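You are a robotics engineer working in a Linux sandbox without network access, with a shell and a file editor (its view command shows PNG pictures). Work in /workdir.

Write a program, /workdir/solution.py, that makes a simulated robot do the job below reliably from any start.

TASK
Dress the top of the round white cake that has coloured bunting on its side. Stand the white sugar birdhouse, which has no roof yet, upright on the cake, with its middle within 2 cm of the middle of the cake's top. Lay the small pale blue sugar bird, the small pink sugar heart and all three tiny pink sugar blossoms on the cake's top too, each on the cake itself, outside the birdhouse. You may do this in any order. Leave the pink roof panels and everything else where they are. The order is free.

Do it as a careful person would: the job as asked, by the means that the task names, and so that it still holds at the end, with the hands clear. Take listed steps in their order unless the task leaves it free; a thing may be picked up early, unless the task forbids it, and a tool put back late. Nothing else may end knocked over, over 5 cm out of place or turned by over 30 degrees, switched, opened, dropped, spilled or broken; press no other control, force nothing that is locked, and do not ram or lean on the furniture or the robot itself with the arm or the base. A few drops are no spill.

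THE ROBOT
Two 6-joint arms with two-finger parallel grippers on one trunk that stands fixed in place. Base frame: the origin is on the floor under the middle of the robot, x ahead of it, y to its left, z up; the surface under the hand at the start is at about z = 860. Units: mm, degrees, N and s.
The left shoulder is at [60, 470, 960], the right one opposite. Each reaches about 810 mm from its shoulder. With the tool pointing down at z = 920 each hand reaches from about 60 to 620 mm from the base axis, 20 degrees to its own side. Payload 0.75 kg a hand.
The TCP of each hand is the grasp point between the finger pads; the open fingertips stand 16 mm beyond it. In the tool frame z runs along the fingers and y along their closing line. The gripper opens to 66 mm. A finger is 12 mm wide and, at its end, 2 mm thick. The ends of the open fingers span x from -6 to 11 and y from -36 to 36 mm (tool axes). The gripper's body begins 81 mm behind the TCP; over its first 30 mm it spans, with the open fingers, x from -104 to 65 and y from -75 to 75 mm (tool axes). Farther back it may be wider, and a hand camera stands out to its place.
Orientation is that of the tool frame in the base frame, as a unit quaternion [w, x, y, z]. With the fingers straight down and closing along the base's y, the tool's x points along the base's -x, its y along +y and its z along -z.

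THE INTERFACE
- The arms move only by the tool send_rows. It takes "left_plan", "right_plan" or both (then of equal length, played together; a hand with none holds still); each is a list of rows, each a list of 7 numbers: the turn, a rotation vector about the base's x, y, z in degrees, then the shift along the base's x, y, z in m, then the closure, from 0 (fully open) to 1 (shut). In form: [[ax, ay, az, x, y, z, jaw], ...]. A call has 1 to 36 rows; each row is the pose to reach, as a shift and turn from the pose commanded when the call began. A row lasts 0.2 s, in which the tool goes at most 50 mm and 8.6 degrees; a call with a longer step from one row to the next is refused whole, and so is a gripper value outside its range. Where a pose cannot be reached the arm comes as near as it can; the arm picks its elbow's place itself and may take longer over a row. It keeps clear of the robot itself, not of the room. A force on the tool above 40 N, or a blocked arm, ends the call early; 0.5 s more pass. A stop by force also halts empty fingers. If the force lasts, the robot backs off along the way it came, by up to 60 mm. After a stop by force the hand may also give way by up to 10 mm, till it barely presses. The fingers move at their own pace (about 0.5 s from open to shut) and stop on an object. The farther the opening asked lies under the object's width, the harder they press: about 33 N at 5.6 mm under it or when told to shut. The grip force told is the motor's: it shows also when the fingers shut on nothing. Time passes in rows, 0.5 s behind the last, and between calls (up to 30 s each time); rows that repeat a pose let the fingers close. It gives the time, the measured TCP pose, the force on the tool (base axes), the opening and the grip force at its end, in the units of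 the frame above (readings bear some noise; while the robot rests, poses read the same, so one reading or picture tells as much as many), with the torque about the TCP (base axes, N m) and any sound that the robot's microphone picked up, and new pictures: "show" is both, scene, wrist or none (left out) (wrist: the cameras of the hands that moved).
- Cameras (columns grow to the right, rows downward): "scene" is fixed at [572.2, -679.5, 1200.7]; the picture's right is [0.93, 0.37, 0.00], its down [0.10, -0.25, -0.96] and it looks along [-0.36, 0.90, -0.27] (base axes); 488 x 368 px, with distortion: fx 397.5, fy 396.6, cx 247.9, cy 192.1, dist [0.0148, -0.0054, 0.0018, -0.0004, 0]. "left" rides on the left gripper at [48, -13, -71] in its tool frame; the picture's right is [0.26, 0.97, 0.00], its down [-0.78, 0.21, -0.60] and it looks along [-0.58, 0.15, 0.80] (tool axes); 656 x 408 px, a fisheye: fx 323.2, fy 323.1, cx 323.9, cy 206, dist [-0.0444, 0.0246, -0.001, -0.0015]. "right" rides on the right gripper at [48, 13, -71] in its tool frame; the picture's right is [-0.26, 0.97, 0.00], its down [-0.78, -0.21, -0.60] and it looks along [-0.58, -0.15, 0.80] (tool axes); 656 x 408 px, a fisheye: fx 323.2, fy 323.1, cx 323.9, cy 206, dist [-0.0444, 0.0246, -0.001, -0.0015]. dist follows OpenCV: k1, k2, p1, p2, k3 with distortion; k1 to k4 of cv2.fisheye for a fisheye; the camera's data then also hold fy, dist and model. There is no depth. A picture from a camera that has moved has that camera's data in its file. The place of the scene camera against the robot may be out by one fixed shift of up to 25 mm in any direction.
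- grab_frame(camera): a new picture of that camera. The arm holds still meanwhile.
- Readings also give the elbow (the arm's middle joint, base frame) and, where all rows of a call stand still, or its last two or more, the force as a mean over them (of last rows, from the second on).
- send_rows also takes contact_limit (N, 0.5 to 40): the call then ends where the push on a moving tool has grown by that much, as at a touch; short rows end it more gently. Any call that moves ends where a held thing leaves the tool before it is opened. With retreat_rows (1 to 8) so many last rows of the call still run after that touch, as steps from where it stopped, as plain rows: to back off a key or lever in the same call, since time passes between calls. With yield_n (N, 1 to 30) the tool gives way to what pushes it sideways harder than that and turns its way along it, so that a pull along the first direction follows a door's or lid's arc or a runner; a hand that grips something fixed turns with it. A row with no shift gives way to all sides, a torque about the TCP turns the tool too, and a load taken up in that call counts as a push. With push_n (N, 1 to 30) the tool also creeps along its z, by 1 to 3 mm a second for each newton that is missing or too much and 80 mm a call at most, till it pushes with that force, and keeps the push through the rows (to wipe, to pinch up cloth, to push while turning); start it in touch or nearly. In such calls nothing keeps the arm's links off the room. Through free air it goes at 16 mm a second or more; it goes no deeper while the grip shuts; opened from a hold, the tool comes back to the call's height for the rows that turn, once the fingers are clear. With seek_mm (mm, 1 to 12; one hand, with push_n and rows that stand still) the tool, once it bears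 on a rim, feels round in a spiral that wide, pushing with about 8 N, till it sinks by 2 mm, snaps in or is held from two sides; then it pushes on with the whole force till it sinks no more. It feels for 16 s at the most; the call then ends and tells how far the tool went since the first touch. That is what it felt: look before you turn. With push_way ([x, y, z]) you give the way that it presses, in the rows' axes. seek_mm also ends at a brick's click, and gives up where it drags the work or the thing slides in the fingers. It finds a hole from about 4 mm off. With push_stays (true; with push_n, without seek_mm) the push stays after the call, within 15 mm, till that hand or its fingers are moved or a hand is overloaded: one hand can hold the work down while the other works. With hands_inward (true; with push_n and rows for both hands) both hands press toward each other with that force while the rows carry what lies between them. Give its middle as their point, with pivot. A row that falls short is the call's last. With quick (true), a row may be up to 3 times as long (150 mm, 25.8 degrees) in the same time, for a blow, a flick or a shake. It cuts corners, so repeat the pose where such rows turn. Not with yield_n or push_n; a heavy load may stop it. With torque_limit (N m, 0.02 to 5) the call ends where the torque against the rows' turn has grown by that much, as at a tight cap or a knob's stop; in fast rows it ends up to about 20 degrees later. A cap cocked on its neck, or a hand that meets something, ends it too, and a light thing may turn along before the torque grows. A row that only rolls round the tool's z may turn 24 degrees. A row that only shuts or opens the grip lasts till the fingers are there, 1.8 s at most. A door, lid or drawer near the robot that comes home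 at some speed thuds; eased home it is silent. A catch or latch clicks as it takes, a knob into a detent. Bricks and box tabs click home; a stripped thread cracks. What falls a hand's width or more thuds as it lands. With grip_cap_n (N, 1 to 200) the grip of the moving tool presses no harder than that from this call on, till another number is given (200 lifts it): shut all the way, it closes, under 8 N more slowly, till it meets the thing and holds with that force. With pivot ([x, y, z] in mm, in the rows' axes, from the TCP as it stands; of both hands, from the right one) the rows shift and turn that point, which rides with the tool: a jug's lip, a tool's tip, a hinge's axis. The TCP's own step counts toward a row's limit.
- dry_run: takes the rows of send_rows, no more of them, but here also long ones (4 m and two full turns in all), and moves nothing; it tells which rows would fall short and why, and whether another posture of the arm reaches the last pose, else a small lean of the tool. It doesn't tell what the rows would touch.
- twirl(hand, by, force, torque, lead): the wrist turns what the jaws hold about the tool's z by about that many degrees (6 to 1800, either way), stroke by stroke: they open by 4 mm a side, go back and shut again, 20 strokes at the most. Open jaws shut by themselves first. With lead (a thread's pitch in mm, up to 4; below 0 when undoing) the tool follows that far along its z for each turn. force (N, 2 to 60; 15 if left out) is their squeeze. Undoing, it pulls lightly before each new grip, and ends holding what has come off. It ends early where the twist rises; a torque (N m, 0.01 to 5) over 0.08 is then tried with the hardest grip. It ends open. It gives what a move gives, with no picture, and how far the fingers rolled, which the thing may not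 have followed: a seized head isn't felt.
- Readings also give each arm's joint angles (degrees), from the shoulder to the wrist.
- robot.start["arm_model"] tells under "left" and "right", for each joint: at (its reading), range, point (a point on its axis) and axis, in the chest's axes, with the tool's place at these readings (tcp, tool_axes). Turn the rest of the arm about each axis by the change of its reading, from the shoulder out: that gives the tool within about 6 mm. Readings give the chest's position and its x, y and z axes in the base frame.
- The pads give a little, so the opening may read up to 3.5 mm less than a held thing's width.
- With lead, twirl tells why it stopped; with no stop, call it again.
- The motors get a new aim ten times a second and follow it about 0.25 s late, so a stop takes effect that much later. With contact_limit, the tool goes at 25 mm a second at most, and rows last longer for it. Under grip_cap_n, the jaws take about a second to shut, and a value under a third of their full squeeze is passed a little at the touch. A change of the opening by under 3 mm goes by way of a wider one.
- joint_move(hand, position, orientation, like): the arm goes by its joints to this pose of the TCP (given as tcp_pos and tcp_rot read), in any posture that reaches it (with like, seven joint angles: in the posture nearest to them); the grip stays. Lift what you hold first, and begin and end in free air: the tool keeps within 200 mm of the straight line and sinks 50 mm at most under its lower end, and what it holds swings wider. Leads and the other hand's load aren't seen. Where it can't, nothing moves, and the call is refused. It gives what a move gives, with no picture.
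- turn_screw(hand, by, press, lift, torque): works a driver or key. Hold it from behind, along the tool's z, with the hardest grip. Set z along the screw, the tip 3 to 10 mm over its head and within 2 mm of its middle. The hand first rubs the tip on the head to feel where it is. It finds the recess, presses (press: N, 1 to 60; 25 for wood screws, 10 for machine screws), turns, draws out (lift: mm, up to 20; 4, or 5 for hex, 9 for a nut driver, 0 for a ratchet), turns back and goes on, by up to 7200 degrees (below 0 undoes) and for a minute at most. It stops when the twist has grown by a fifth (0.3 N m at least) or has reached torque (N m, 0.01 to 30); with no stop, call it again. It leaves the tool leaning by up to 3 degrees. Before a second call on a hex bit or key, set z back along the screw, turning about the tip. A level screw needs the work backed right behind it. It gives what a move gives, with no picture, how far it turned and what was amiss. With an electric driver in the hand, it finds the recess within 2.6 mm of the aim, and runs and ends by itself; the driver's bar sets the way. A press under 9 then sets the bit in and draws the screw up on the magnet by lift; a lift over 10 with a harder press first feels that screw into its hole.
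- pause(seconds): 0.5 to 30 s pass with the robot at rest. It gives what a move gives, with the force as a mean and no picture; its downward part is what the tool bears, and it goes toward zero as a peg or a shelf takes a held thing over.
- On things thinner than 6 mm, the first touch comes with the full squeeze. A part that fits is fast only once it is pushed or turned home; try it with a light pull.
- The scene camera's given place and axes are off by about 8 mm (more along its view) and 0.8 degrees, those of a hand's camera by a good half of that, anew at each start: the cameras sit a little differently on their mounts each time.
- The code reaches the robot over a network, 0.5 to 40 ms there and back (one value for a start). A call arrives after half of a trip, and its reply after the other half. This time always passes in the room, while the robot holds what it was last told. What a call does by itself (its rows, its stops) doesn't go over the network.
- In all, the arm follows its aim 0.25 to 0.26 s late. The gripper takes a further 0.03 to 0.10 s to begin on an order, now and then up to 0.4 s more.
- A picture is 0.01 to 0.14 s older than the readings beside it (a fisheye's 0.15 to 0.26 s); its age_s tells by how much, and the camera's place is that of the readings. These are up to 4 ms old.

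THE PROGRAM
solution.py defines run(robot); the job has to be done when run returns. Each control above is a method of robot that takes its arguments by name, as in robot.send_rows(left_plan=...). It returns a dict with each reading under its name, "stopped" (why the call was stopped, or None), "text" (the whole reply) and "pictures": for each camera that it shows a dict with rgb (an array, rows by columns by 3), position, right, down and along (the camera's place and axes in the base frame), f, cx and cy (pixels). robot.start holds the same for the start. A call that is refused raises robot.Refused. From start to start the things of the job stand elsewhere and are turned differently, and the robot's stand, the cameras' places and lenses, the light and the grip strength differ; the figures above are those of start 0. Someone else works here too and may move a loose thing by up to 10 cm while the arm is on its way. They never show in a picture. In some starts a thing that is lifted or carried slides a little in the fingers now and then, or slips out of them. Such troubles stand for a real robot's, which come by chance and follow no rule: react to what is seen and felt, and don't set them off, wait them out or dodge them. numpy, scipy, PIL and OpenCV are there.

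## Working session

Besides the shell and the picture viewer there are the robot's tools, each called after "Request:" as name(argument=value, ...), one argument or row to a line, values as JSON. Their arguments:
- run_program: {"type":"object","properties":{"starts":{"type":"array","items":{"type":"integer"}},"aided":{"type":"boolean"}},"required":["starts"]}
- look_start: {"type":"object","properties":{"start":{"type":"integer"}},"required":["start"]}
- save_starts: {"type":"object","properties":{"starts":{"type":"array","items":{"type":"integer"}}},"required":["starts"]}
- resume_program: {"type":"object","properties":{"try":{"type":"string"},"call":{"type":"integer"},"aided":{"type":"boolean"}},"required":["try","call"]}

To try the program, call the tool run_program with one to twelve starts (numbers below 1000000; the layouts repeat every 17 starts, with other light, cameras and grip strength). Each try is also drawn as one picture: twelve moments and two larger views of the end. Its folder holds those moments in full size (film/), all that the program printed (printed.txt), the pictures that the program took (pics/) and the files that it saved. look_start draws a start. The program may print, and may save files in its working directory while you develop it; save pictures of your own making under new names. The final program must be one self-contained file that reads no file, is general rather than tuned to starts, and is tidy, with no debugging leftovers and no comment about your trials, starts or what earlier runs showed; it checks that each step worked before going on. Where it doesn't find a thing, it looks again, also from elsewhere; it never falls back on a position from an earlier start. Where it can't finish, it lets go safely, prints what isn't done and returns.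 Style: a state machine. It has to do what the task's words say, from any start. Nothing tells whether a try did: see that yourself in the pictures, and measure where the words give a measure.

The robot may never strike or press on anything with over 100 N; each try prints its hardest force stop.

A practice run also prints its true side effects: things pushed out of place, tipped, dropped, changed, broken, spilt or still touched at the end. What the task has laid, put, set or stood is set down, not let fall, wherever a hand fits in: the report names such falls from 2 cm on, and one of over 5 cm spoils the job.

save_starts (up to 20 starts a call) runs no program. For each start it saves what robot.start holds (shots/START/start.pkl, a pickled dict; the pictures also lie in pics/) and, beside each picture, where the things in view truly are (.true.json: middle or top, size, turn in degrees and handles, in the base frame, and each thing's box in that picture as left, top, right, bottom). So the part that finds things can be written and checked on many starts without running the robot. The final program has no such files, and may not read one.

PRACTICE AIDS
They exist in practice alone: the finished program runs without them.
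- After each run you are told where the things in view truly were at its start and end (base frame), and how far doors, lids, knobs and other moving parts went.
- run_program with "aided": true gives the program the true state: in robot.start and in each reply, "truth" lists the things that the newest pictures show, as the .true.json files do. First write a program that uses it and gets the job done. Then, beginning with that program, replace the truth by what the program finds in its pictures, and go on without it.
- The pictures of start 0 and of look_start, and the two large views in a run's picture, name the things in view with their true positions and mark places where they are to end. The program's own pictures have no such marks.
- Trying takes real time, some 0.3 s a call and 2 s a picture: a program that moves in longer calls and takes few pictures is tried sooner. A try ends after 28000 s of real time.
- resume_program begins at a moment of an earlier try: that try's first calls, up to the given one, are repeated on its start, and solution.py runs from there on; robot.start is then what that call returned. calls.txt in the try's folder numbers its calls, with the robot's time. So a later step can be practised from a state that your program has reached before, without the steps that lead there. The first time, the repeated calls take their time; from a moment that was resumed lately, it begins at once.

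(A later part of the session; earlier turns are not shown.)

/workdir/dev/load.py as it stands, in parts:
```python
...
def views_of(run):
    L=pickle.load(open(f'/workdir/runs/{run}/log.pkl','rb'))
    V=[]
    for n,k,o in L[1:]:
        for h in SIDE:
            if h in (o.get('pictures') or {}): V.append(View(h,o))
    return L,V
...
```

View /workdir/runs/012_start18/film.png

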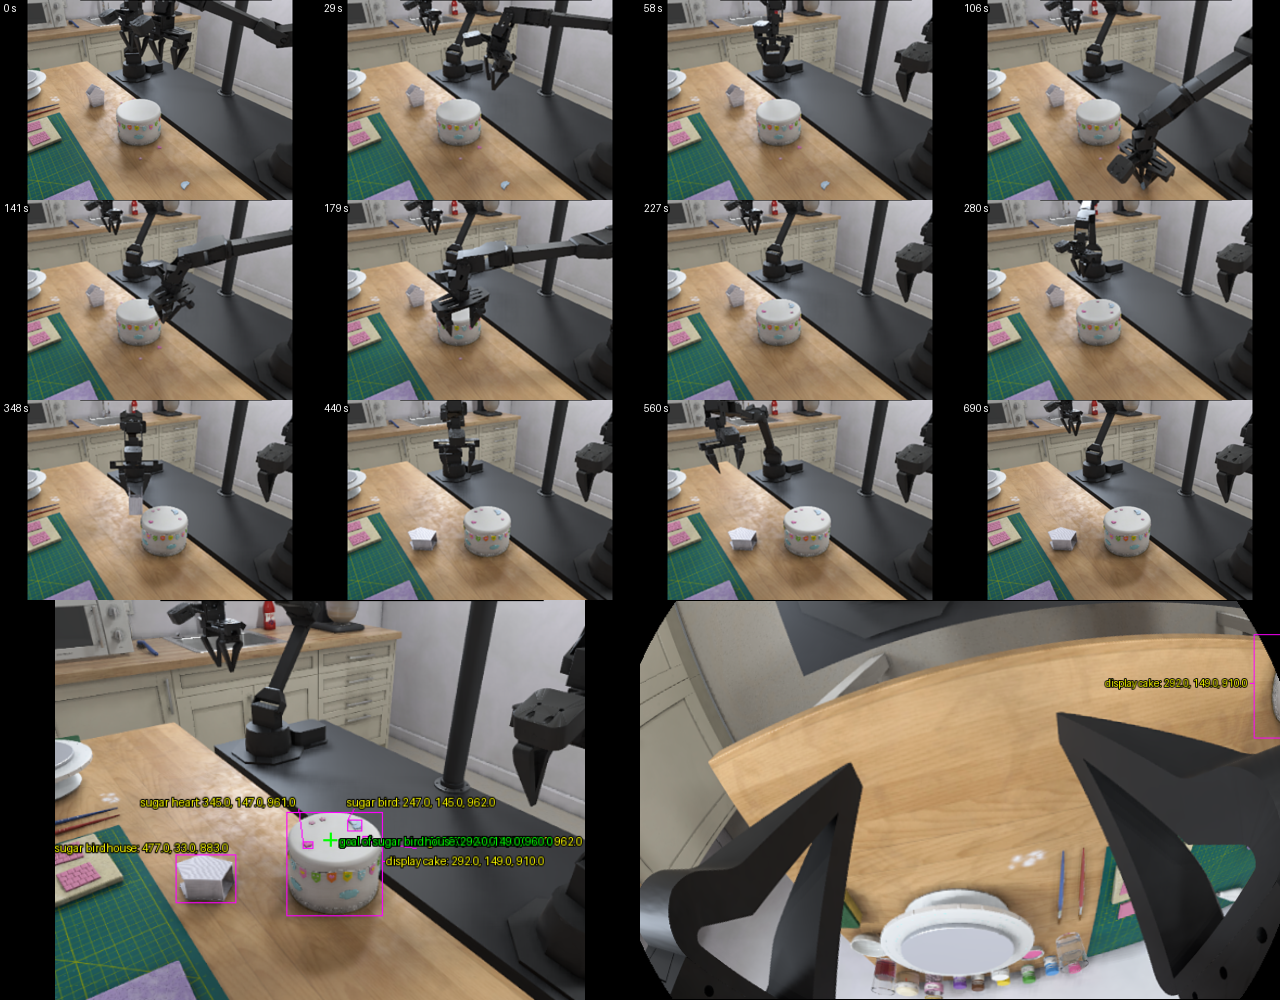

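```bash
cd /workdir && sed -n 200,240p runs/012_start18/log.txt | cut -c1-220; ls runs/012_start18/film; cat /tmp/v.py; cat dev/load.py
```

```text
verify blossom [341.   0. 985.  20.   8.]
   [pic 29 call 155 t 319.8]
   house fit [  47.08 -284.73    0.  ] 2 116 0.91
choose blossom [ 330.  -12. 1025.   20.    8.]
   pieces [('bird', [298.0, 58.0, 960.0], 1), ('blossom', [321.0, 94.0, 960.0], 1), ('blossom', [322.0, 5.0, 960.0], 1), ('blossom', [342.0, -1.0, 960.0], 1), ('heart', [394.0, 36.0, 960.0], 1)] house [ 394.12 -235.41  8
approach birdhouse [ 330.  -12. 1025.   20.    8.]
   [pic 30 call 156 t 324.6]
   house fit [  46.39 -285.29    0.  ] -1 129 0.91
align birdhouse [ 345. -237. 1011.    2.   21.]
   [pic 31 call 159 t 329.2]
   house fit [  46.34 -285.6     0.  ] 0 67 0.84
   moved [-0.05 -0.31  0.  ] [ 393.39 -236.29  882.     -1.02   21.  ] Grasp  1.3 gap 60.0
take birdhouse [ 393. -236.  973.   -1.   21.]
   lower 79.0 [-1.53 -0.61  2.62] 7.9
   lower 34.5 [-0.68  0.1  -0.78] 7.5
   lower 4 [0.44 0.35 0.94] 6.4
   lower 0 [ 0.19 -0.2   0.22] 7.4
   close 45.6 10.0 6.2
   close 45.6 9.9 6.8
   width 45.6 45.0 [ 0.53 -0.39 -1.27]
carry birdhouse [ 393. -236.  897.   -1.   21.]
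   [pic 32 call 167 t 347.6]
lay birdhouse [ 347.   49. 1013.   60.   21.]
   lay [347.04  49.31 982.    60.    21.  ] 45.3
   lower 23.0 [ 5.72 -3.32  5.43] 15.3
   lower 19.0 [ 4.   -2.85  8.62] 10.4
   touch 999.0 [-1.27 -0.34  1.06] -2.7
   touch 997.0 [-1.37 -0.34  3.06] -0.8
   touch 995.0 [-1.5  -0.04  4.95] 6.9
   eased 998.9 [-1.5   0.06  0.86] 6.0
verify birdhouse [ 327.   13. 1088.   60.   21.]
   [pic 33 call 177 t 361.9]
   house fit [ -2.02   0.5  100.  ] 60 24 0.0
   [pic 34 call 178 t 369.0]
   [pic 35 call 179 t 378.3]
The birdhouse is hard to see where it was set down.
choose birdhouse [ 356.  -66. 1068.  111.    8.]
   pieces [('blossom', [293.0, 97.0, 960.0], 1), ('heart', [345.0, 134.0, 960.0], 1), ('blossom', [264.0, 189.0, 960.0], 1), ('blossom', [306.0, 95.0, 960.0], 1), ('bird', [250.0, 143.0, 960.0], 1)] house None cake [297.
search birdhouse [ 356.  -66. 1068.  111.    8.]
   [pic 36 call 181 t 392.8]
choose birdhouse [ 330.   90. 1068.   40.    0.]
00_0s.png
01_29s.png
02_58s.png
03_106s.png
04_141s.png
05_179s.png
06_227s.png
07_280s.png
08_348s.png
09_440s.png
10_560s.png
11_690s.png
exec(open('/workdir/dev/load.py').read())
L,V=views_of(sys.argv[1])
idx=eval(sys.argv[2]);print(len(V))
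ims=[]
for i in idx:
    im=V[i].rgb.copy();cv2.putText(im,str(i),(5,25),0,0.8,(255,255,0),2);ims.append(im)
sheet(ims,int(sys.argv[3]) if len(sys.argv)>3 else 3,'/tmp/a.png',float(sys.argv[4]) if len(sys.argv)>4 else 0.8)
import sys,pickle,time,glob,json,os
STAT=STAT2=DBG=lambda *a,**k:None
for f in sorted(glob.glob('/workdir/src/[a-e]_*.py')): exec(compile(open(f).read(),f,'exec'))
np.set_printoptions(precision=2,suppress=True,linewidth=200)
def views_of(run):
    L=pickle.load(open(f'/workdir/runs/{run}/log.pkl','rb'))
    V=[]
    for n,k,o in L[1:]:
        for h in SIDE:
            if h in (o.get('pictures') or {}): V.append(View(h,o))
    return L,V
def truth_of(s):
    T={}
    for f in glob.glob(f'/workdir/shots/{s%17}/pics/*.true.json')+glob.glob(f'/workdir/shots/{s%17}/*.true.json'):
        j=json.load(open(f))
        for o in (j if isinstance(j,list) else j.get('things',j)):
            T[(o['name'],tuple(np.round(o.get('centre') or o.get('top'))))]=o
    return list(T.values())
def truth_of(s):
    T={}
    for f in glob.glob(f'/workdir/shots/{s%17}/pics/*.true.json'):
        for o in json.load(open(f))['things']:
            if o['name'].startswith(('sugar b','sugar h','display cake')): T[(o['name'],tuple(np.round(o.get('centre') or o.get('top'))))]=o
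    return list(T.values())
def calibrated(s):
    L,V=views_of(f'006_start{s}')
    off,mounts,P=pickle.load(open(f'/tmp/cal{s}.pkl','rb'))
    for v,p in zip(V,P): v.place,v.axes,v.slack=p; v.mask_fingers(mounts[v.hand])
    return V
def sheet(ims,cols,name,scale=1):
    ims=list(ims)
    while len(ims)%cols: ims.append(np.zeros_like(ims[0]))
    im=np.vstack([np.hstack(ims[i:i+cols]) for i in range(0,len(ims),cols)])
    if scale!=1: im=cv2.resize(im,None,fx=scale,fy=scale,interpolation=cv2.INTER_AREA if scale<1 else cv2.INTER_NEAREST)
    cv2.imwrite(name,np.ascontiguousarray(im[...,::-1]))
STARTS=(0,2,3,5,6,7,9,13,14,15)
def replay(run):
    L,V=views_of(run);f=f'/tmp/cal_{run}.pkl'
    if os.path.exists(f):
        C=Calibration.__new__(Calibration);C.offsets,C.mounts,sl=pickle.load(open(f,'rb'))
        for v,s in zip(V,sl): v.slack=s
    else:
        C=Calibration(V[:10]);pickle.dump((C.offsets,C.mounts,[v.slack for v in V[:10]]),open(f,'wb'))
    for v in V: v.mask_fingers(C.mounts[v.hand]);C.locate(v)
    return L,V,C
```

```bash
cd /workdir && python /tmp/v.py 012_start18 "[30,31,32,33]" 2 1.0; python - <<'E'
exec(open('/workdir/dev/load.py').read())
L,V=views_of('012_start18')
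for i in range(163,178):
    n,k,o=L[i]
    print(i,n,len(k.get('right_plan',[])),o['clock'],o['right_tcp_pos'],o['right_wrist_force'],o['right_width'],o['right_grasp_force'],o.get('sound'), [x for x in o['text'].splitlines() if 'sound' in x or 'thud' in x])
E
```

```text
66
163 send_rows 1 335.2 [391.2, -245.1, 898.5] [2.2, 2.9, 7.4] 65.8 0.1 None []
164 send_rows 6 338.3 [391.5, -245.4, 897.0] [1.6, 2.1, 6.2] 45.6 10.0 None []
165 send_rows 2 339.3 [391.5, -245.4, 897.0] [1.8, 3.0, 6.8] 45.6 9.9 None []
166 send_rows 4 340.6 [391.2, -245.3, 912.8] [-0.1, -0.7, -10.5] 45.6 9.7 None []
167 send_rows 32 347.6 [350.3, 39.8, 1027.4] [-5.6, -16.6, -2.4] 45.3 10.4 None []
168 send_rows 2 349.3 [350.3, 40.0, 1027.5] [-4.0, -14.6, -1.4] 45.3 10.0 None []
169 send_rows 2 350.2 [351.4, 39.8, 1025.6] [14.7, 17.8, 15.3] 45.3 9.9 None []
170 send_rows 1 350.9 [349.8, 40.2, 1024.8] [11.4, 10.6, 10.4] 45.3 9.4 None []
171 send_rows 1 351.8 [344.8, 42.7, 1015.3] [-0.8, -6.8, -2.7] 45.3 10.0 None []
172 send_rows 1 352.5 [344.7, 42.7, 1015.3] [-2.4, -7.8, -0.8] 45.3 10.1 None []
173 send_rows 1 353.3 [344.6, 43.0, 1015.2] [5.7, 6.0, 6.9] 45.3 10.2 None []
174 send_rows 1 354.0 [344.6, 43.1, 1015.0] [5.5, 3.4, 6.0] 45.3 9.3 None []
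175 send_rows 3 355.8 [344.1, 43.5, 1015.0] [-2.2, -2.6, -1.0] 59.9 0.0 None []
176 send_rows 16 359.5 [321.1, 12.7, 1089.0] [1.6, 2.0, -7.3] 59.9 0.0 None []
177 send_rows 7 361.9 [297.9, -27.5, 1071.5] [13.2, 24.4, 8.9] 66.1 0.1 None []
```

View /tmp/a.png

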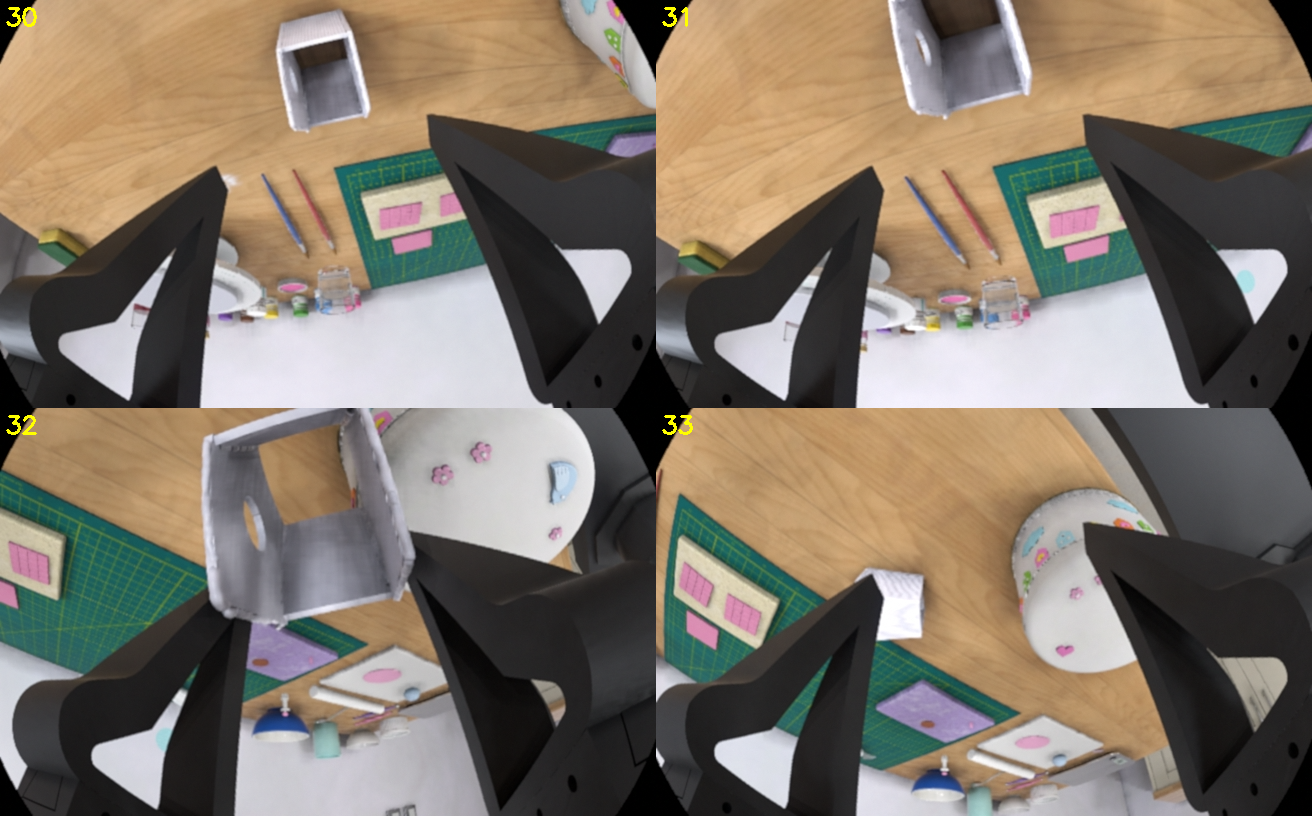

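View /workdir/runs/012_start18/film/08_348s.png

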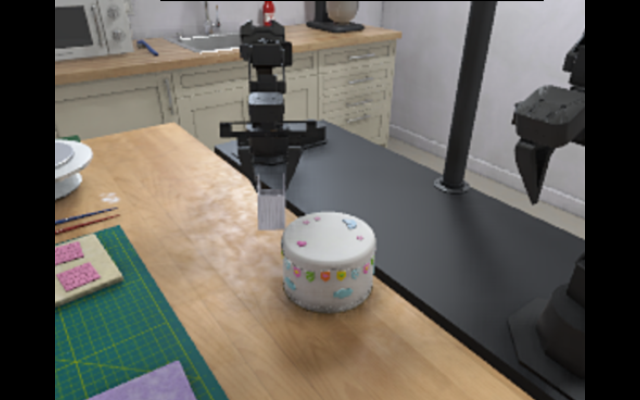

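```bash
cd /workdir && sed -n 160,190p runs/012_start5/log.txt | cut -c1-200; echo; for s in 14 10 7; do echo == $s; grep -n -E '^[a-z_]+: |width|^(take|lay|nudge|recover|inspect)|hard to' runs/012_start$s/log.txt | cut -c1-170; done
```

```text
verify blossom [379. -23. 986.  60.  21.]
   [pic 25 call 123 t 265.0]
   house fit [  58.71 -160.4     0.  ] 0 11 0.48
choose blossom [ 371.  -37. 1026.   60.   21.]
   pieces [('blossom', [362.0, 42.0, 960.0], 1), ('blossom', [365.0, -268.0, 860.0], 1), ('heart', [290.0, 0.0, 960.0], 1), ('bird', [309.0, 35.0, 960.0], 1), ('blossom', [379.0, -22.0, 960.0], 1)] ho
approach blossom [ 371.  -37. 1026.   60.   21.]
   [pic 26 call 124 t 270.2]
   house fit [  55.56 -160.84    0.  ] -1 62 0.84
align blossom [ 365. -268.  977.   50.    0.]
   [pic 27 call 127 t 279.4]
   house fit [  56.88 -159.46    0.  ] 1 12 0.5
   moved [ 0.05 -0.13  0.  ] [ 364.93 -267.74  860.     50.      0.  ] Grasp  0.0 gap 19.2
take blossom [ 365. -268.  882.   50.    0.]
   lower 14 [ 3.11 -0.1   3.2 ] 5.9
   lower 9 [ 1.27 -0.4   1.  ] 6.6
   lower 6 [ 0.14 -0.85  0.57] 6.5
   lower 3.5 [ 0.35 -0.35  0.35] 6.1
   touch 862.0 [ 0.19  0.05 -0.42] 6.3
   touch 860.5 [ 0.32  0.21 -0.01] 7.2
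   touch 859.0 [0.43 0.31 1.39] 13.6
   eased 860.8 [ 0.33  0.24 -0.28] 3.9
   close 0.0 14.0 2.4
   close 0.0 14.6 2.2
   width 0.0 10.6 [0.74 0.41 0.52]
take: the fingers missed the blossom
recover blossom [ 365. -268.  861.   50.    0.]
   [pic 28 call 141 t 296.9]
   house fit [  56.29 -160.61    0.  ] 0 71 0.86
choose blossom [ 365. -268. 1027.   50.    0.]
   pieces [('blossom', [362.0, 42.0, 960.0], 1), ('heart', [290.0, 0.0, 960.0], 1), ('bird', [309.0, 35.0, 960.0], 1), ('blossom', [379.0, -22.0, 960.0], 1)] house [ 395.06 -162.61  860.  ] cake [338.
search blossom [ 365. -268. 1027.   50.    0.]

== 14
31:align: the bird isn't under the hand
32:recover bird [509.  84. 882. -90.  21.]
44:take heart [522. 201. 882. -80.   0.]
54:   width 13.0 12.8 [-0.23  1.14  1.09]
58:lay heart [318.  38. 977. -80.   0.]
80:take blossom [295. 284. 882. -40.   0.]
91:   width 9.5 9.9 [ 0.68 -0.18  0.28]
95:lay blossom [ 299.   16.  977. -120.    0.]
161:take blossom [294. 284. 882. -40.   0.]
173:   width 9.6 10.4 [ 0.27  0.18 -0.12]
177:lay blossom [ 298.   15.  977. -100.    0.]
196:take blossom [ 394. -113.  882.   90.   15.]
208:   width 9.4 9.8 [ 0.87 -1.04  0.27]
212:lay blossom [373. -37. 977.  60.  15.]
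235:take blossom [ 462. -322.  882.   20.    0.]
248:   width 9.3 10.2 [ 0.03 -0.02  0.68]
252:lay blossom [318. -47. 977.  40.   0.]
271:nudge bird [ 421.   30.  882. -120.   38.]
294:take birdhouse [ 474. -199.  973.   -1.    8.]
301:   width 45.2 45.0 [ 0.05 -1.1  -1.36]
304:lay birdhouse [ 343.   -6. 1013.   50.    8.]
479:inspect birdhouse [ 330.  370. 1068.  -20.    0.]
== 10
25:align: the bird isn't under the hand
26:recover bird [458. 278. 882.  30.   0.]
38:take heart [ 462.   84.  882. -100.   15.]
50:   width 12.9 13.5 [ 0.71 -0.73  1.2 ]
54:lay heart [295.   6. 977. -80.  15.]
81:take bird [451. 193. 882.  40.   0.]
92:   width 17.1 18.4 [0.79 0.15 1.38]
96:lay bird [ 318.   40.  977. -120.    0.]
118:take blossom [406. 307. 882. -30.   0.]
129:   width 9.4 10.6 [-1.02 -0.77  1.45]
133:lay blossom [ 296.    8.  977. -100.    0.]
149:The blossom is hard to see where it was set down.
159:take blossom [ 415. -285.  882.  110.   15.]
171:   width 9.2 10.5 [-0.02 -0.09  0.72]
175:lay blossom [374. -38. 977.  60.  15.]
204:take blossom [ 283. -140.  882.   80.    8.]
216:   width 9.1 10.5 [ 0.5  -0.29  0.32]
220:lay blossom [319. -48. 977.  80.   8.]
308:take birdhouse [ 356. -238.  973.   -0.    8.]
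315:   width 45.4 45.0 [ 0.97 -0.07 -0.78]
318:lay birdhouse [ 344.   -6. 1013.   55.    8.]
488:inspect heart [ 330.  370. 1068.  -20.    0.]
== 7
32:take bird [418. 127. 882. -70.  15.]
44:   width 16.9 18.5 [-0.54 -0.15 -0.06]
48:lay bird [ 292.   18.  977. -120.   15.]
70:take heart [259. 149. 882. -20.   0.]
82:   width 13.2 13.3 [0.69 0.14 0.61]
86:lay heart [363.  39. 977. -60.   0.]
105:take blossom [480. 237. 882. -30.   0.]
118:   width 9.5 10.3 [ 1.01  3.72 -0.57]
122:lay blossom [ 324.   44.  977. -140.    0.]
124:lay: stopped in row 2 (left hand): the held thing left the tool; the commanded pose is now the measured one
125:recover blossom [ 325.   45.  967. -140.    0.]
137:take blossom [239. -74. 882.  40.   8.]
149:   width 9.4 9.9 [-0.25 -0.85 -0.06]
153:lay blossom [362. -47. 977.  40.   8.]
173:take blossom [ 277.    2.  982. -140.    0.]
183:   width 0.0 9.9 [-0.4  -0.26  8.68]
184:take: the fingers missed the blossom
185:recover blossom [ 276.    2.  964. -140.    0.]
197:take blossom [ 277.    2.  982. -140.    0.]
209:   width 0.3 9.9 [-0.22 -0.55  6.3 ]
210:take: the fingers missed the blossom
211:recover blossom [ 276.    2.  962. -140.    0.]
223:take birdhouse [ 455. -155.  973.   -1.    8.]
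230:   width 45.2 45.0 [-0.39 -1.11 -1.35]
233:lay birdhouse [ 340.   -6. 1013.   55.    8.]
259:align: the blossom isn't under the hand
260:recover blossom [ 423. -112.  882.  100.    8.]
272:nudge blossom [ 451. -107.  882.  100.    8.]
294:take blossom [270.  -2. 982.  40.  31.]
307:   width 0.0 9.7 [ 0.51 -1.22 -0.97]
308:take: the fingers missed the blossom
309:recover blossom [270.  -2. 960.  40.  31.]
321:take blossom [276.   2. 982.  40.  38.]
334:   width 0.0 9.9 [ 0.81 -0.08 -1.16]
335:take: the fingers missed the blossom
336:recover blossom [275.   1. 959.  40.  38.]
348:nudge blossom [ 396. -116.  882.   90.   15.]
365:approach: the blossom or the birdhouse has been moved
366:recover blossom [ 212.  -51. 1068.   40.   38.]
378:take blossom [ 434. -113.  882.   80.   21.]
391:   width 9.5 10.8 [ 0.38 -0.8   0.62]
395:lay blossom [291. -14. 977. -20.  21.]
423:align: there is no room around the blossom
424:recover blossom [301.  84. 882. -90.  31.]
436:take blossom [289.  82. 882. -60.  26.]
448:   width 9.5 11.0 [0.86 1.33 0.54]
452:lay blossom [333.  48. 977. -80.  26.]
474:align: the blossom doesn't lie as it seemed to
475:recover blossom [341.  59. 982. -40.  26.]
480:inspect blossom [ 322.   75. 1118.  -40.   26.]
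485:inspect blossom [ 365.  -87. 1068.  110.    8.]
```

```bash
cd /workdir && sed -n 18,44p runs/012_start14/log.txt | cut -c1-260;  sed -n 72,125p runs/012_start14/log.txt | cut -c1-260; sed -n 150,162p runs/012_start14/log.txt | cut -c1-260;
```

```text
   house fit [ 134.14 -195.28    0.  ] 1 53 0.8
   house fit [ 132.25 -194.63    0.  ] -1 116 0.89
   house fit [ 131.87 -195.63    0.  ] 0 50 0.81
   house fit [ 132.69 -195.28    0.  ] 0 116 0.91
   house fit [ 132.69 -195.28    0.  ] 0 0 0.0
choose None None
   pieces [('heart', [521.0, 202.0, 860.0], 1), ('bird', [507.0, 84.0, 860.0], 1), ('blossom', [295.0, 282.0, 860.0], 1), ('blossom', [462.0, -322.0, 860.0], 1), ('blossom', [393.0, -111.0, 860.0], 1)] house [ 474.77 -199.05  860.  ] cake [342.08  -3.76 860.  
approach bird None
   [pic 10 call 19 t 91.2]
   house fit [ 133.22 -195.51    0.  ] -1 116 0.8
align bird [ 500.  124.  977. -100.   15.]
   [pic 11 call 22 t 98.2]
   house fit [ 133.   -196.22    0.  ] 1 70 0.65
align: the bird isn't under the hand
recover bird [509.  84. 882. -90.  21.]
   [pic 12 call 25 t 104.3]
   house fit [ 132.6 -193.9    0. ] -1 116 0.84
choose bird [ 492.  117. 1027.  -90.   21.]
   pieces [('heart', [521.0, 202.0, 860.0], 1), ('blossom', [295.0, 282.0, 860.0], 1), ('blossom', [462.0, -322.0, 860.0], 1), ('blossom', [393.0, -111.0, 860.0], 1), ('bird', [436.0, 18.0, 860.0], 1)] house [ 474.87 -198.18  860.  ] cake [342.27  -4.28 860.  
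approach heart [ 492.  117. 1027.  -90.   21.]
   [pic 13 call 26 t 109.4]
   house fit [ 132.6 -193.9    0. ] -1 0 0.0
align heart [520. 201. 977. -50.   0.]
   [pic 14 call 29 t 117.9]
   house fit [ 132.6 -193.9    0. ] -1 0 0.0
   moved [-0.    0.01  0.  ] [522.49 201.28 860.   -80.     0.  ] Grasp  0.1 gap 60.0
take heart [522. 201. 882. -80.   0.]
   pieces [('blossom', [295.0, 282.0, 860.0], 1), ('blossom', [462.0, -322.0, 860.0], 1), ('blossom', [393.0, -111.0, 860.0], 1), ('bird', [436.0, 18.0, 860.0], 1), ('heart', [320.0, 38.0, 960.0], 1)] house [ 477.24 -201.22  860.  ] cake [343.73  -4.13 860.  ]
approach blossom [ 319.   39. 1021.  -80.    0.]
   [pic 17 call 53 t 154.1]
   house fit [ 133.51 -197.1     0.  ] -3 0 0.0
align blossom [295. 282. 977. -40.   0.]
   [pic 18 call 56 t 163.4]
   house fit [ 133.51 -197.1     0.  ] -3 0 0.0
   moved [-0.2 -0.4  0. ] [294.67 283.66 860.   -40.     0.  ] Grasp  0.0 gap 60.0
take blossom [295. 284. 882. -40.   0.]
   lower 14 [-0.13 -0.29  2.22] 6.7
   lower 9 [ 0.24 -1.12  1.17] 7.0
   lower 6 [-0.32 -0.67  0.88] 7.3
   lower 3.5 [-1.38  0.11 -1.44] 3.1
   touch 862.0 [-0.99 -0.06 -0.75] 5.5
   touch 860.5 [ 0.12 -0.7   0.18] 6.5
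   touch 859.0 [ 0.36 -0.59  1.28] 12.3
   eased 861.7 [ 0.36 -0.69 -1.54] 1.1
   close 9.5 14.4 0.3
   close 9.5 13.8 0.2
   width 9.5 9.9 [ 0.68 -0.18  0.28]
carry blossom [295. 284. 877. -40.   0.]
   [pic 19 call 68 t 182.0]
   house fit [ 133.12 -196.67    0.  ] 0 31 0.58
lay blossom [ 299.   16.  977. -120.    0.]
   lay [294.67 283.66 860.   -40.     0.  ] 9.5
   lower 9 [1.41 0.76 0.52] 7.6
   lower 6 [1.25 0.8  0.33] 7.1
   touch 864.5 [ 0.26 -0.23  0.03] 6.3
   touch 863.0 [-0.65  0.3   0.42] 6.8
   touch 861.5 [-0.74  0.03  0.13] 7.4
   touch 860.0 [-0.79  0.45  0.24] 10.9
   touch 858.5 [-0.76  0.52  1.67] 14.0
   touch 857.0 [-0.66  0.52  3.17] 21.7
   eased 860.1 [-0.66  0.52 -0.07] 5.5
verify blossom [295. 284. 880. -40.   0.]
   [pic 20 call 83 t 210.5]
choose blossom [ 295.  284. 1068.  -40.    0.]
   pieces [('blossom', [462.0, -322.0, 860.0], 1), ('blossom', [393.0, -111.0, 860.0], 1), ('bird', [436.0, 18.0, 860.0], 1), ('heart', [320.0, 38.0, 960.0], 1), ('blossom', [293.0, 285.0, 860.0], 1)] house None cake [343.73  -4.13 860.  ]
search blossom [ 295.  284. 1068.  -40.    0.]
   [pic 21 call 84 t 218.9]
choose blossom [ 250.  250. 1068. -130.    0.]
   pieces [('blossom', [462.0, -322.0, 860.0], 1), ('blossom', [393.0, -111.0, 860.0], 1), ('bird', [436.0, 18.0, 860.0], 1), ('heart', [321.0, 37.0, 960.0], 1), ('blossom', [293.0, 285.0, 860.0], 1)] house None cake [344.31  -4.83 860.  ]
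search blossom [ 250.  250. 1068. -130.    0.]
   [pic 22 call 86 t 232.7]
choose blossom [ 370.  230. 1068.   60.    0.]
   pieces [('blossom', [462.0, -322.0, 860.0], 1), ('blossom', [393.0, -111.0, 860.0], 1), ('bird', [436.0, 18.0, 860.0], 1), ('heart', [321.0, 37.0, 960.0], 1), ('blossom', [295.0, 282.0, 860.0], 1)] house None cake [344.31  -4.83 860.  ]
search blossom [ 370.  230. 1068.   60.    0.]
   [pic 23 call 87 t 241.4]
choose blossom [ 330.  370. 1068.  -20.    0.]
   pieces [('blossom', [462.0, -322.0, 860.0], 1), ('blossom', [393.0, -111.0, 860.0], 1), ('bird', [436.0, 18.0, 860.0], 1), ('heart', [321.0, 37.0, 960.0], 1), ('blossom', [293.0, 285.0, 860.0], 1)] house None cake [344.31  -4.83 860.  ]
search blossom [ 330.  370. 1068.  -20.    0.]
   [pic 24 call 88 t 249.3]
choose blossom [ 300.  200. 1068.  -90.    0.]
   pieces [('blossom', [462.0, -322.0, 860.0], 1), ('blossom', [393.0, -111.0, 860.0], 1), ('bird', [436.0, 18.0, 860.0], 1), ('heart', [320.0, 38.0, 960.0], 1), ('blossom', [293.0, 285.0, 860.0], 1)] house None cake [343.25  -3.67 860.  ]
search blossom [ 398.  122. 1068.    0.    0.]
   [pic 31 call 96 t 302.7]
choose blossom [ 240.   80. 1068.  -60.    0.]
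   pieces [('blossom', [462.0, -322.0, 860.0], 1), ('blossom', [393.0, -111.0, 860.0], 1), ('bird', [436.0, 18.0, 860.0], 1), ('blossom', [294.0, 283.0, 860.0], 1), ('heart', [319.0, 39.0, 960.0], 1)] house [ 475.4  -199.36  860.  ] cake [342.76  -4.99 860.  ]
approach blossom [ 240.   80. 1068.  -60.    0.]
   [pic 32 call 97 t 308.2]
   house fit [ 132.64 -194.37    0.  ] -1 0 0.0
align blossom [294. 283. 977. -40.   0.]
   [pic 33 call 100 t 317.2]
   house fit [ 132.64 -194.37    0.  ] -1 0 0.0
   moved [-0.75 -0.11  0.  ] [293.73 283.99 860.   -40.     0.  ] Grasp  0.0 gap 60.0
take blossom [294. 284. 882. -40.   0.]
   lower 14 [-0.53 -1.2  -0.21] 7.5
```

```bash
cd /workdir && sed -n 262,335p runs/012_start14/log.txt | cut -c1-330; python /tmp/v.py 012_start14 "[12,19,20]" 3 0.8
```

```text
choose blossom [ 317.  -47. 1026.   40.    0.]
   pieces [('bird', [436.0, 18.0, 860.0], 1), ('heart', [320.0, 37.0, 960.0], 1), ('blossom', [299.0, 16.0, 960.0], 1), ('blossom', [314.0, -49.0, 960.0], 1), ('blossom', [374.0, -33.0, 960.0], 1)] house [ 475.73 -199.41  860.  ] cake [342.21  -4.44 860.  ]
approach bird [ 317.  -47. 1026.   40.    0.]
   [pic 44 call 182 t 462.4]
   house fit [ 133.32 -195.41    0.  ] -2 67 0.76
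align bird [ 468.  112.  977. -120.   38.]
   [pic 45 call 185 t 474.7]
   house fit [ 134.43 -194.42    0.  ] -2 0 0.0
   moved [-0.06 -0.76  0.  ] [ 421.3    29.25  860.   -120.     38.  ] Nudge [ 30.31 -17.5    0.     0.     0.  ] 0 gap 3.2
nudge bird [ 421.   30.  882. -120.   38.]
   lower 14 [1.12 0.57 3.34] 5.5
   lower 9 [ 0.28 -0.68  0.29] 1.3
   lower 6 [-0.41 -0.24  1.45] 4.1
   lower 3.5 [-0.13 -0.31  0.01] 5.2
   touch 862.0 [-0.25 -0.48 -0.11] 4.7
   touch 860.5 [ 0.27 -0.47  0.38] 5.3
   touch 859.0 [-0.17 -0.11  0.99] 8.3
   touch 857.5 [-0.05 -0.14  2.4 ] 10.6
   touch 856.0 [-0.07 -0.16  3.91] 11.5
   eased 860.0 [-0.08 -0.24 -0.11] 1.5
   nudged [1.69 1.5  0.12] [-21.4, 15.8, -0.4]
   [pic 46 call 199 t 491.0]
   house fit [ 133.39 -195.93    0.  ] -1 77 0.73
choose bird [ 484.   99.  977. -120.   38.]
   pieces [('heart', [321.0, 35.0, 960.0], 1), ('blossom', [299.0, 14.0, 960.0], 1), ('blossom', [315.0, -51.0, 960.0], 1), ('blossom', [375.0, -35.0, 960.0], 1), ('bird', [437.0, 17.0, 860.0], 1), ('bird', [457.0, 1.0, 860.0], 1)] house [ 476.2  -202.02  860.  ] cake [342.82  -6.1  860.  ]
approach birdhouse [ 484.   99.  977. -120.   38.]
   [pic 47 call 201 t 508.0]
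   house fit [ 131.3  -192.99    0.  ] -1 116 0.89
align birdhouse [ 458. -202. 1011.   -1.    8.]
   [pic 48 call 204 t 512.2]
   house fit [ 131.39 -193.12    0.  ] -1 73 0.85
   moved [ 0.09 -0.14  0.  ] [ 474.21 -199.22  882.     -0.74    8.  ] Grasp  0.2 gap 60.0
take birdhouse [ 474. -199.  973.   -1.    8.]
   lower 79.0 [ 1.08 -0.02  4.77] 5.9
   lower 34.5 [ 1.45 -1.07  1.59] 5.9
   lower 4 [ 1.21 -0.91  1.54] 5.8
   lower 0 [ 0.48 -1.21  0.51] 5.7
   close 45.2 11.1 3.8
   close 45.2 11.3 5.0
   width 45.2 45.0 [ 0.05 -1.1  -1.36]
carry birdhouse [ 474. -199.  897.   -1.    8.]
   [pic 49 call 212 t 529.6]
lay birdhouse [ 343.   -6. 1013.   50.    8.]
   lay [342.82  -6.1  982.    50.     8.  ] 45.2
   lower 23.0 [-3.14  3.29 -8.76] 8.5
   lower 19.0 [-3.29  1.59 -1.21] 8.5
   touch 999.0 [-1.26  1.1   0.01] 8.9
   touch 997.0 [-0.53  0.31 -0.03] 8.6
   touch 995.0 [-0.2   0.54  0.85] 8.0
   touch 993.0 [-0.44  0.18 -0.55] 8.3
   touch 991.0 [-0.33  0.51 -0.17] 7.6
   touch 989.0 [-0.78 -0.34 -0.66] 7.3
   touch 987.0 [-0.48 -0.05 -0.86] 7.1
   touch 985.0 [-0.48  0.37 -1.06] 7.4
   touch 983.0 [-0.58  0.02 -1.27] 7.0
   touch 981.0 [-0.7  -0.29 -0.47] 6.3
   touch 979.0 [-0.5   0.15  1.33] 6.8
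   touch 977.0 [-0.51  0.13  3.45] 8.3
   eased 981.7 [-0.52  0.03 -1.17] 2.3
verify birdhouse [ 326.  -34. 1071.   50.    8.]
   [pic 50 call 231 t 549.2]
   house fit [ -1.39  -2.69 100.  ] 50 12 0.5
   [pic 51 call 232 t 553.5]
   house fit [  0.54  -1.69 100.  ] 52 47 0.75
choose birdhouse [ 254.  -20. 1068.    9.    8.]
   pieces [('bird', [437.0, 17.0, 860.0], 1), ('bird', [457.0, 1.0, 860.0], 1), ('blossom', [373.0, -34.0, 960.0], 1), ('blossom', [297.0, 17.0, 960.0], 1), ('blossom', [313.0, -49.0, 960.0], 1), ('heart', [318.0, 38.0, 960.0], 1)] house [342.46  -5.61 960.  ] cake [341.92  -3.92 860.  ]
search birdhouse [ 254.  -20. 1068.    9.    8.]
   [pic 52 call 233 t 567.8]
   house fit [ -1.07  -2.38 100.  ] 51 13 0.52
choose birdhouse [ 296.  -83. 1068.   59.    8.]
   pieces [('bird', [437.0, 17.0, 860.0], 1), ('bird', [457.0, 1.0, 860.0], 1), ('heart', [319.0, 38.0, 960.0], 1), ('blossom', [298.0, 16.0, 960.0], 1), ('blossom', [314.0, -51.0, 960.0], 1), ('blossom', [374.0, -34.0, 960.0], 1)] house [343.44  -5.73 960.  ] cake [342.9   -4.04 860.  ]
search birdhouse [ 296.  -83. 1068.   59.    8.]
   [pic 53 call 234 t 582.0]
   house fit [  0.05  -1.72 100.  ] 52 47 0.78
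82
```

View /tmp/a.png

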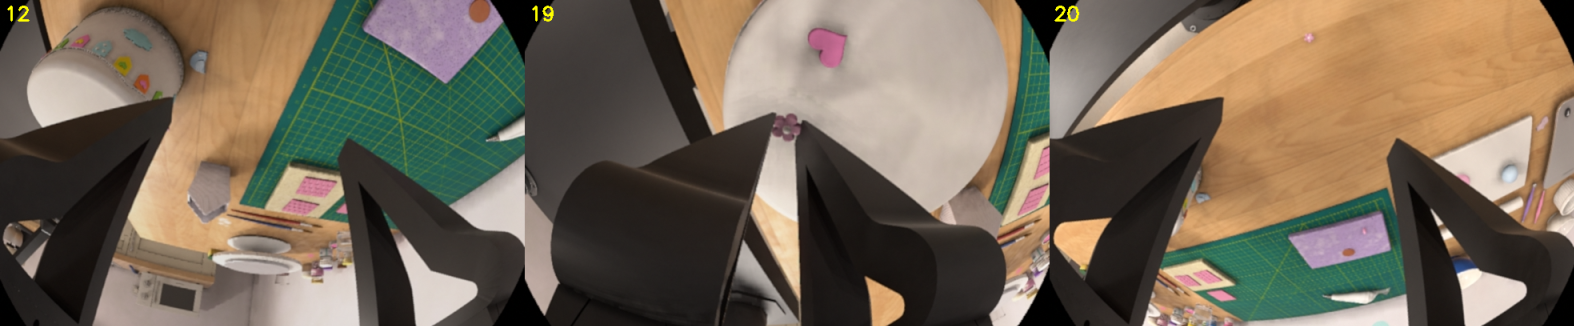

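```bash
cd /workdir && grep -n -E 'pieces|pic|^[a-z]|   lay' runs/012_start10/log.txt | sed -n 10,75p | cut -c1-300
```

```text
10:   [pic 8 call 14 t 52.7]
11:   [pic 9 call 15 t 57.1]
12:agreement [np.int64(489), np.int64(350)] {'left': array([ 0.41, -0.45,  0.2 , -2.54, -2.18,  2.31]), 'right': array([ 0.47, -0.17,  0.22, -2.59, -0.4 ,  0.53])}
17:choose None None
18:   pieces [('blossom', [405.0, 307.0, 860.0], 1), ('bird', [458.0, 280.0, 860.0], 1), ('heart', [461.0, 84.0, 860.0], 1), ('blossom', [414.0, -285.0, 860.0], 1), ('blossom', [283.0, -138.0, 860.0], 1)] house [ 356.97 -237.31  860.  ] cake [343.29  -4.5  860.  ]
19:approach bird None
20:   [pic 10 call 19 t 97.7]
22:align bird [457. 280. 977.  40.   0.]
23:   [pic 11 call 22 t 104.9]
25:align: the bird isn't under the hand
26:recover bird [458. 278. 882.  30.   0.]
27:   [pic 12 call 25 t 111.2]
29:choose bird [ 458.  278. 1027.   30.    0.]
30:   pieces [('heart', [461.0, 84.0, 860.0], 1), ('blossom', [414.0, -285.0, 860.0], 1), ('blossom', [283.0, -138.0, 860.0], 1), ('blossom', [405.0, 305.0, 860.0], 1)] house [ 356.97 -237.31  860.  ] cake [343.29  -4.5  860.  ]
31:approach heart [ 458.  278. 1027.   30.    0.]
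32:   [pic 13 call 26 t 119.2]
34:align heart [462. 129. 977. -90.  21.]
35:   [pic 14 call 29 t 126.5]
38:take heart [ 462.   84.  882. -100.   15.]
51:carry heart [ 463.   84.  876. -100.   15.]
52:   [pic 15 call 42 t 144.4]
54:lay heart [295.   6. 977. -80.  15.]
55:   lay [295.32   8.02 960.   -80.    15.  ] 12.9
67:verify heart [295.   8. 981. -80.  15.]
68:   [pic 16 call 57 t 160.2]
70:   [pic 17 call 58 t 163.1]
72:choose heart [ 297.   74. 1060.  -59.    8.]
73:   pieces [('blossom', [414.0, -285.0, 860.0], 1), ('blossom', [283.0, -138.0, 860.0], 1), ('blossom', [405.0, 305.0, 860.0], 1), ('bird', [450.0, 194.0, 860.0], 1), ('heart', [294.0, 10.0, 960.0], 1)] house [ 354.81 -234.44  860.  ] cake [342.63  -2.87 860.  ]
74:approach bird [ 297.   74. 1060.  -59.    8.]
75:   [pic 18 call 59 t 170.1]
77:align bird [449. 195. 977.  40.   0.]
78:   [pic 19 call 62 t 178.8]
81:take bird [451. 193. 882.  40.   0.]
93:carry bird [452. 194. 876.  40.   0.]
94:   [pic 20 call 75 t 201.6]
96:lay bird [ 318.   40.  977. -120.    0.]
97:   lay [ 319.63   39.33  960.   -120.      0.  ] 17.1
106:verify bird [ 320.   39.  982. -120.    0.]
107:   [pic 21 call 87 t 214.4]
109:choose bird [ 320.   39. 1022. -120.    0.]
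110:   pieces [('blossom', [414.0, -285.0, 860.0], 1), ('blossom', [283.0, -138.0, 860.0], 1), ('blossom', [405.0, 305.0, 860.0], 1), ('bird', [321.0, 41.0, 960.0], 0)] house [ 356.99 -236.25  860.  ] cake [343.51  -2.39 860.  ]
111:approach blossom [ 320.   39. 1022. -120.    0.]
112:   [pic 22 call 88 t 221.1]
114:align blossom [405. 305. 977. -30.   0.]
115:   [pic 23 call 91 t 230.5]
118:take blossom [406. 307. 882. -30.   0.]
130:carry blossom [406. 307. 877. -30.   0.]
131:   [pic 24 call 103 t 249.8]
133:lay blossom [ 296.    8.  977. -100.    0.]
134:   lay [ 295.48    8.51  960.   -100.      0.  ] 9.7
140:verify blossom [ 295.    9.  986. -100.    0.]
141:   [pic 25 call 112 t 260.7]
143:   [pic 26 call 113 t 264.4]
145:   [pic 27 call 114 t 268.6]
147:   [pic 28 call 115 t 275.3]
150:choose blossom [ 254.   11. 1060.   -9.    8.]
151:   pieces [('blossom', [414.0, -285.0, 860.0], 1), ('heart', [293.0, 10.0, 960.0], 1), ('bird', [316.0, 42.0, 960.0], 1)] house [ 355.19 -235.09  860.  ] cake [341.42  -3.11 860.  ]
152:approach blossom [ 254.   11. 1060.   -9.    8.]
153:   [pic 29 call 117 t 288.2]
155:align blossom [ 419. -316.  977.  100.   15.]
156:   [pic 30 call 120 t 295.8]
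159:take blossom [ 415. -285.  882.  110.   15.]
172:carry blossom [ 415. -285.  876.  110.   15.]
173:   [pic 31 call 133 t 314.8]
175:lay blossom [374. -38. 977.  60.  15.]
176:   lay [374.02 -37.98 960.    60.    15.  ] 9.2
```

```bash
cd /workdir && sed -n '105,135p;165,212p;436,490p' runs/012_start7/log.txt | grep -v 'house fit'| cut -c1-300
```

```text
take blossom [480. 237. 882. -30.   0.]
   lower 14 [ 0.64 -3.03  1.89] 5.9
   lower 9 [-0.33 -2.58  0.31] 3.8
   lower 6 [-1.78 -1.71  0.31] 6.3
   lower 3.5 [-0.23 -0.13  1.02] 6.9
   touch 862.0 [-0.61  0.53 -0.57] 2.8
   touch 860.5 [-0.72  0.63  0.53] 3.9
   touch 859.0 [-0.75  0.74  0.44] 7.5
   touch 857.5 [-0.64  0.74  1.84] 10.0
   touch 856.0 [-0.54  0.74  3.34] 12.9
   eased 859.9 [-0.54  0.87 -0.57] 1.6
   close 9.5 10.7 4.3
   close 9.5 11.2 4.1
   width 9.5 10.3 [ 1.01  3.72 -0.57]
carry blossom [479. 236. 875. -30.   0.]
   [pic 20 call 92 t 209.4]
lay blossom [ 324.   44.  977. -140.    0.]
   lay [ 324.74   44.3   960.   -140.      0.  ] 9.5
lay: stopped in row 2 (left hand): the held thing left the tool; the commanded pose is now the measured one
recover blossom [ 325.   45.  967. -140.    0.]
   [pic 21 call 98 t 219.3]
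choose blossom [ 325.   45. 1027. -140.    0.]
   pieces [('blossom', [240.0, -73.0, 860.0], 1), ('blossom', [433.0, -110.0, 860.0], 1), ('bird', [296.0, 22.0, 960.0], 1), ('heart', [364.0, 39.0, 960.0], 1)] house [ 458.42 -157.93  860.  ] cake [339.52  -1.71 860.  ]
approach blossom [ 325.   45. 1027. -140.    0.]
   [pic 22 call 100 t 233.9]
align blossom [227. -83. 977.  40.   8.]
   [pic 23 call 103 t 241.4]
   pieces [('heart', [364.0, 38.0, 960.0], 1), ('blossom', [273.0, -0.0, 960.0], 1), ('blossom', [435.0, -109.0, 860.0], 1), ('bird', [296.0, 19.0, 960.0], 1), ('blossom', [365.0, -44.0, 960.0], 1)] house [ 456.46 -155.76  860.  ] cake [339.26  -3.16 860.  ]
approach blossom [ 358.  -51. 1025.   40.    8.]
   [pic 26 call 129 t 285.5]
align blossom [ 273.   -0. 1020. -140.    0.]
   [pic 27 call 131 t 291.6]
   moved [-0.52  0.    0.  ] [ 276.33    1.91  960.   -140.      0.  ] Grasp  2.9 gap 7.9
take blossom [ 277.    2.  982. -140.    0.]
   lower 14 [ 0.68  1.09 -6.18] 6.4
   lower 9 [ 0.32 -0.15 -2.54] 5.2
   lower 6 [-0.72  0.05 -0.32] 5.7
   lower 3.5 [-0.82  0.12  1.77] 0.7
   touch 962.0 [-0.82 -0.01  3.37] 1.9
   touch 960.5 [-0.6  -0.57  4.98] 2.8
   eased 963.7 [-0.7  -0.55  3.96] -7.7
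   close 0.0 12.8 -4.8
   close 0.0 12.6 -5.0
   width 0.0 9.9 [-0.4  -0.26  8.68]
take: the fingers missed the blossom
recover blossom [ 276.    2.  964. -140.    0.]
   [pic 28 call 144 t 307.3]
choose blossom [ 275.    5. 1027. -140.    0.]
   pieces [('heart', [364.0, 35.0, 960.0], 1), ('blossom', [435.0, -109.0, 860.0], 1), ('blossom', [277.0, 2.0, 960.0], 1), ('bird', [297.0, 20.0, 960.0], 1), ('blossom', [367.0, -44.0, 960.0], 1)] house [ 460.21 -158.75  860.  ] cake [339.27  -5.61 860.  ]
approach blossom [ 275.    5. 1027. -140.    0.]
   [pic 29 call 145 t 310.4]
align blossom [ 277.    2. 1020. -140.    0.]
   [pic 30 call 147 t 316.7]
   moved [-0.3   0.02  0.  ] [ 276.37    1.84  960.   -140.      0.  ] Grasp  3.0 gap 7.6
take blossom [ 277.    2.  982. -140.    0.]
   lower 14 [ 0.79 -1.51 -4.85] 5.8
   lower 9 [ 0.09  0.02 -2.45] 5.4
   lower 6 [ 0.21  0.27 -1.84] 6.2
   lower 3.5 [-0.59  0.89 -0.15] 5.3
   touch 962.0 [ 0.04 -0.13  0.07] 4.8
   touch 960.5 [-0.29 -0.54  1.07] 4.3
   touch 959.0 [-0.57 -0.51  2.38] 7.1
   touch 957.5 [-0.53 -0.53  3.89] 6.7
   eased 961.5 [-0.63 -0.53 -0.15] 3.1
   close 0.3 12.1 1.3
   close 0.3 11.8 0.1
   width 0.3 9.9 [-0.22 -0.55  6.3 ]
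take: the fingers missed the blossom
recover blossom [ 276.    2.  962. -140.    0.]
   [pic 31 call 162 t 334.0]
take blossom [289.  82. 882. -60.  26.]
   lower 14 [-1.36 -0.93 -0.52] 6.2
   lower 9 [-1.15 -1.74  0.5 ] 6.6
   lower 6 [-1.08 -1.63  0.72] 6.1
   lower 3.5 [ 0.32 -0.31  0.01] 6.8
   touch 862.0 [ 1.03  1.92 -0.29] 6.4
   touch 860.5 [1.04 1.8  0.22] 6.4
   touch 859.0 [1.04 1.7  1.52] 10.7
   touch 857.5 [1.06 1.58 3.02] 16.6
   eased 860.8 [ 1.06  1.78 -0.29] 2.7
   close 9.5 11.0 0.8
   close 9.5 11.1 0.3
   width 9.5 11.0 [0.86 1.33 0.54]
carry blossom [288.  79. 876. -60.  26.]
   [pic 64 call 336 t 680.1]
lay blossom [333.  48. 977. -80.  26.]
   lay [331.17  48.56 960.   -80.    26.  ] 9.5
   lower 9 [3.01 3.11 0.05] 7.3
   lower 6 [ 1.13  1.14 -0.56] 6.4
   touch 964.5 [ 0.11  0.23 -0.16] 6.5
   touch 963.0 [ 0.12  0.14 -0.46] 6.8
   touch 961.5 [ 0.03  0.26 -0.66] 7.1
   touch 960.0 [ 0.28  0.03 -0.05] 10.7
   touch 958.5 [ 0.39 -0.51  1.36] 14.5
   eased 960.5 [ 0.4  -0.56 -0.65] 7.5
verify blossom [331.  49. 981. -80.  26.]
   [pic 65 call 349 t 696.2]
choose blossom [ 324.   91. 1068.  -80.   26.]
   pieces [('blossom', [362.0, -44.0, 960.0], 1), ('bird', [295.0, 25.0, 960.0], 1), ('blossom', [293.0, -10.0, 960.0], 1), ('blossom', [332.0, 50.0, 960.0], 0), ('heart', [362.0, 41.0, 960.0], 1)] house [337.    -8.96 960.  ] cake [337.59  -0.15 860.  ]
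approach blossom [ 324.   91. 1068.  -80.   26.]
   [pic 66 call 350 t 700.4]
align blossom [ 309.   99. 1068.  -50.   26.]
   [pic 67 call 352 t 707.5]
   moved [3.42 0.23 0.  ] [344.52  59.6  960.   -40.    26.  ] Nudge [-10.5  -12.51   0.     0.     0.  ] 0 gap 7.8
align: the blossom doesn't lie as it seemed to
recover blossom [341.  59. 982. -40.  26.]
   [pic 68 call 356 t 715.4]
choose blossom [ 322.   75. 1118.  -40.   26.]
   pieces [('blossom', [360.0, -46.0, 960.0], 1), ('bird', [294.0, 22.0, 960.0], 1), ('blossom', [292.0, -13.0, 960.0], 1), ('blossom', [333.0, 48.0, 960.0], 1), ('heart', [362.0, 40.0, 960.0], 1)] house [334.78 -11.19 960.  ] cake [335.37  -2.38 860.  ]
inspect blossom [ 322.   75. 1118.  -40.   26.]
   [pic 69 call 358 t 727.5]
choose blossom [ 365.  -87. 1068.  110.    8.]
   pieces [('bird', [299.0, 22.0, 960.0], 1), ('blossom', [297.0, -13.0, 960.0], 1), ('blossom', [338.0, 48.0, 960.0], 1), ('heart', [367.0, 40.0, 960.0], 1), ('blossom', [365.0, -44.0, 960.0], 1)] house [337.36  -8.84 960.  ] cake [340.25  -2.53 860.  ]
inspect blossom [ 365.  -87. 1068.  110.    8.]
finish blossom [ 365.  -87. 1068.  110.    8.]
The cake is dressed.
```

```bash
cd /workdir && python /tmp/v.py 012_start10 "[20,21,24,25]" 2 0.9; cp /tmp/a.png /tmp/b.png; python /tmp/v.py 012_start7 "[27,30,64,65,66,67]" 2 0.9
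```

```text
88
70
```

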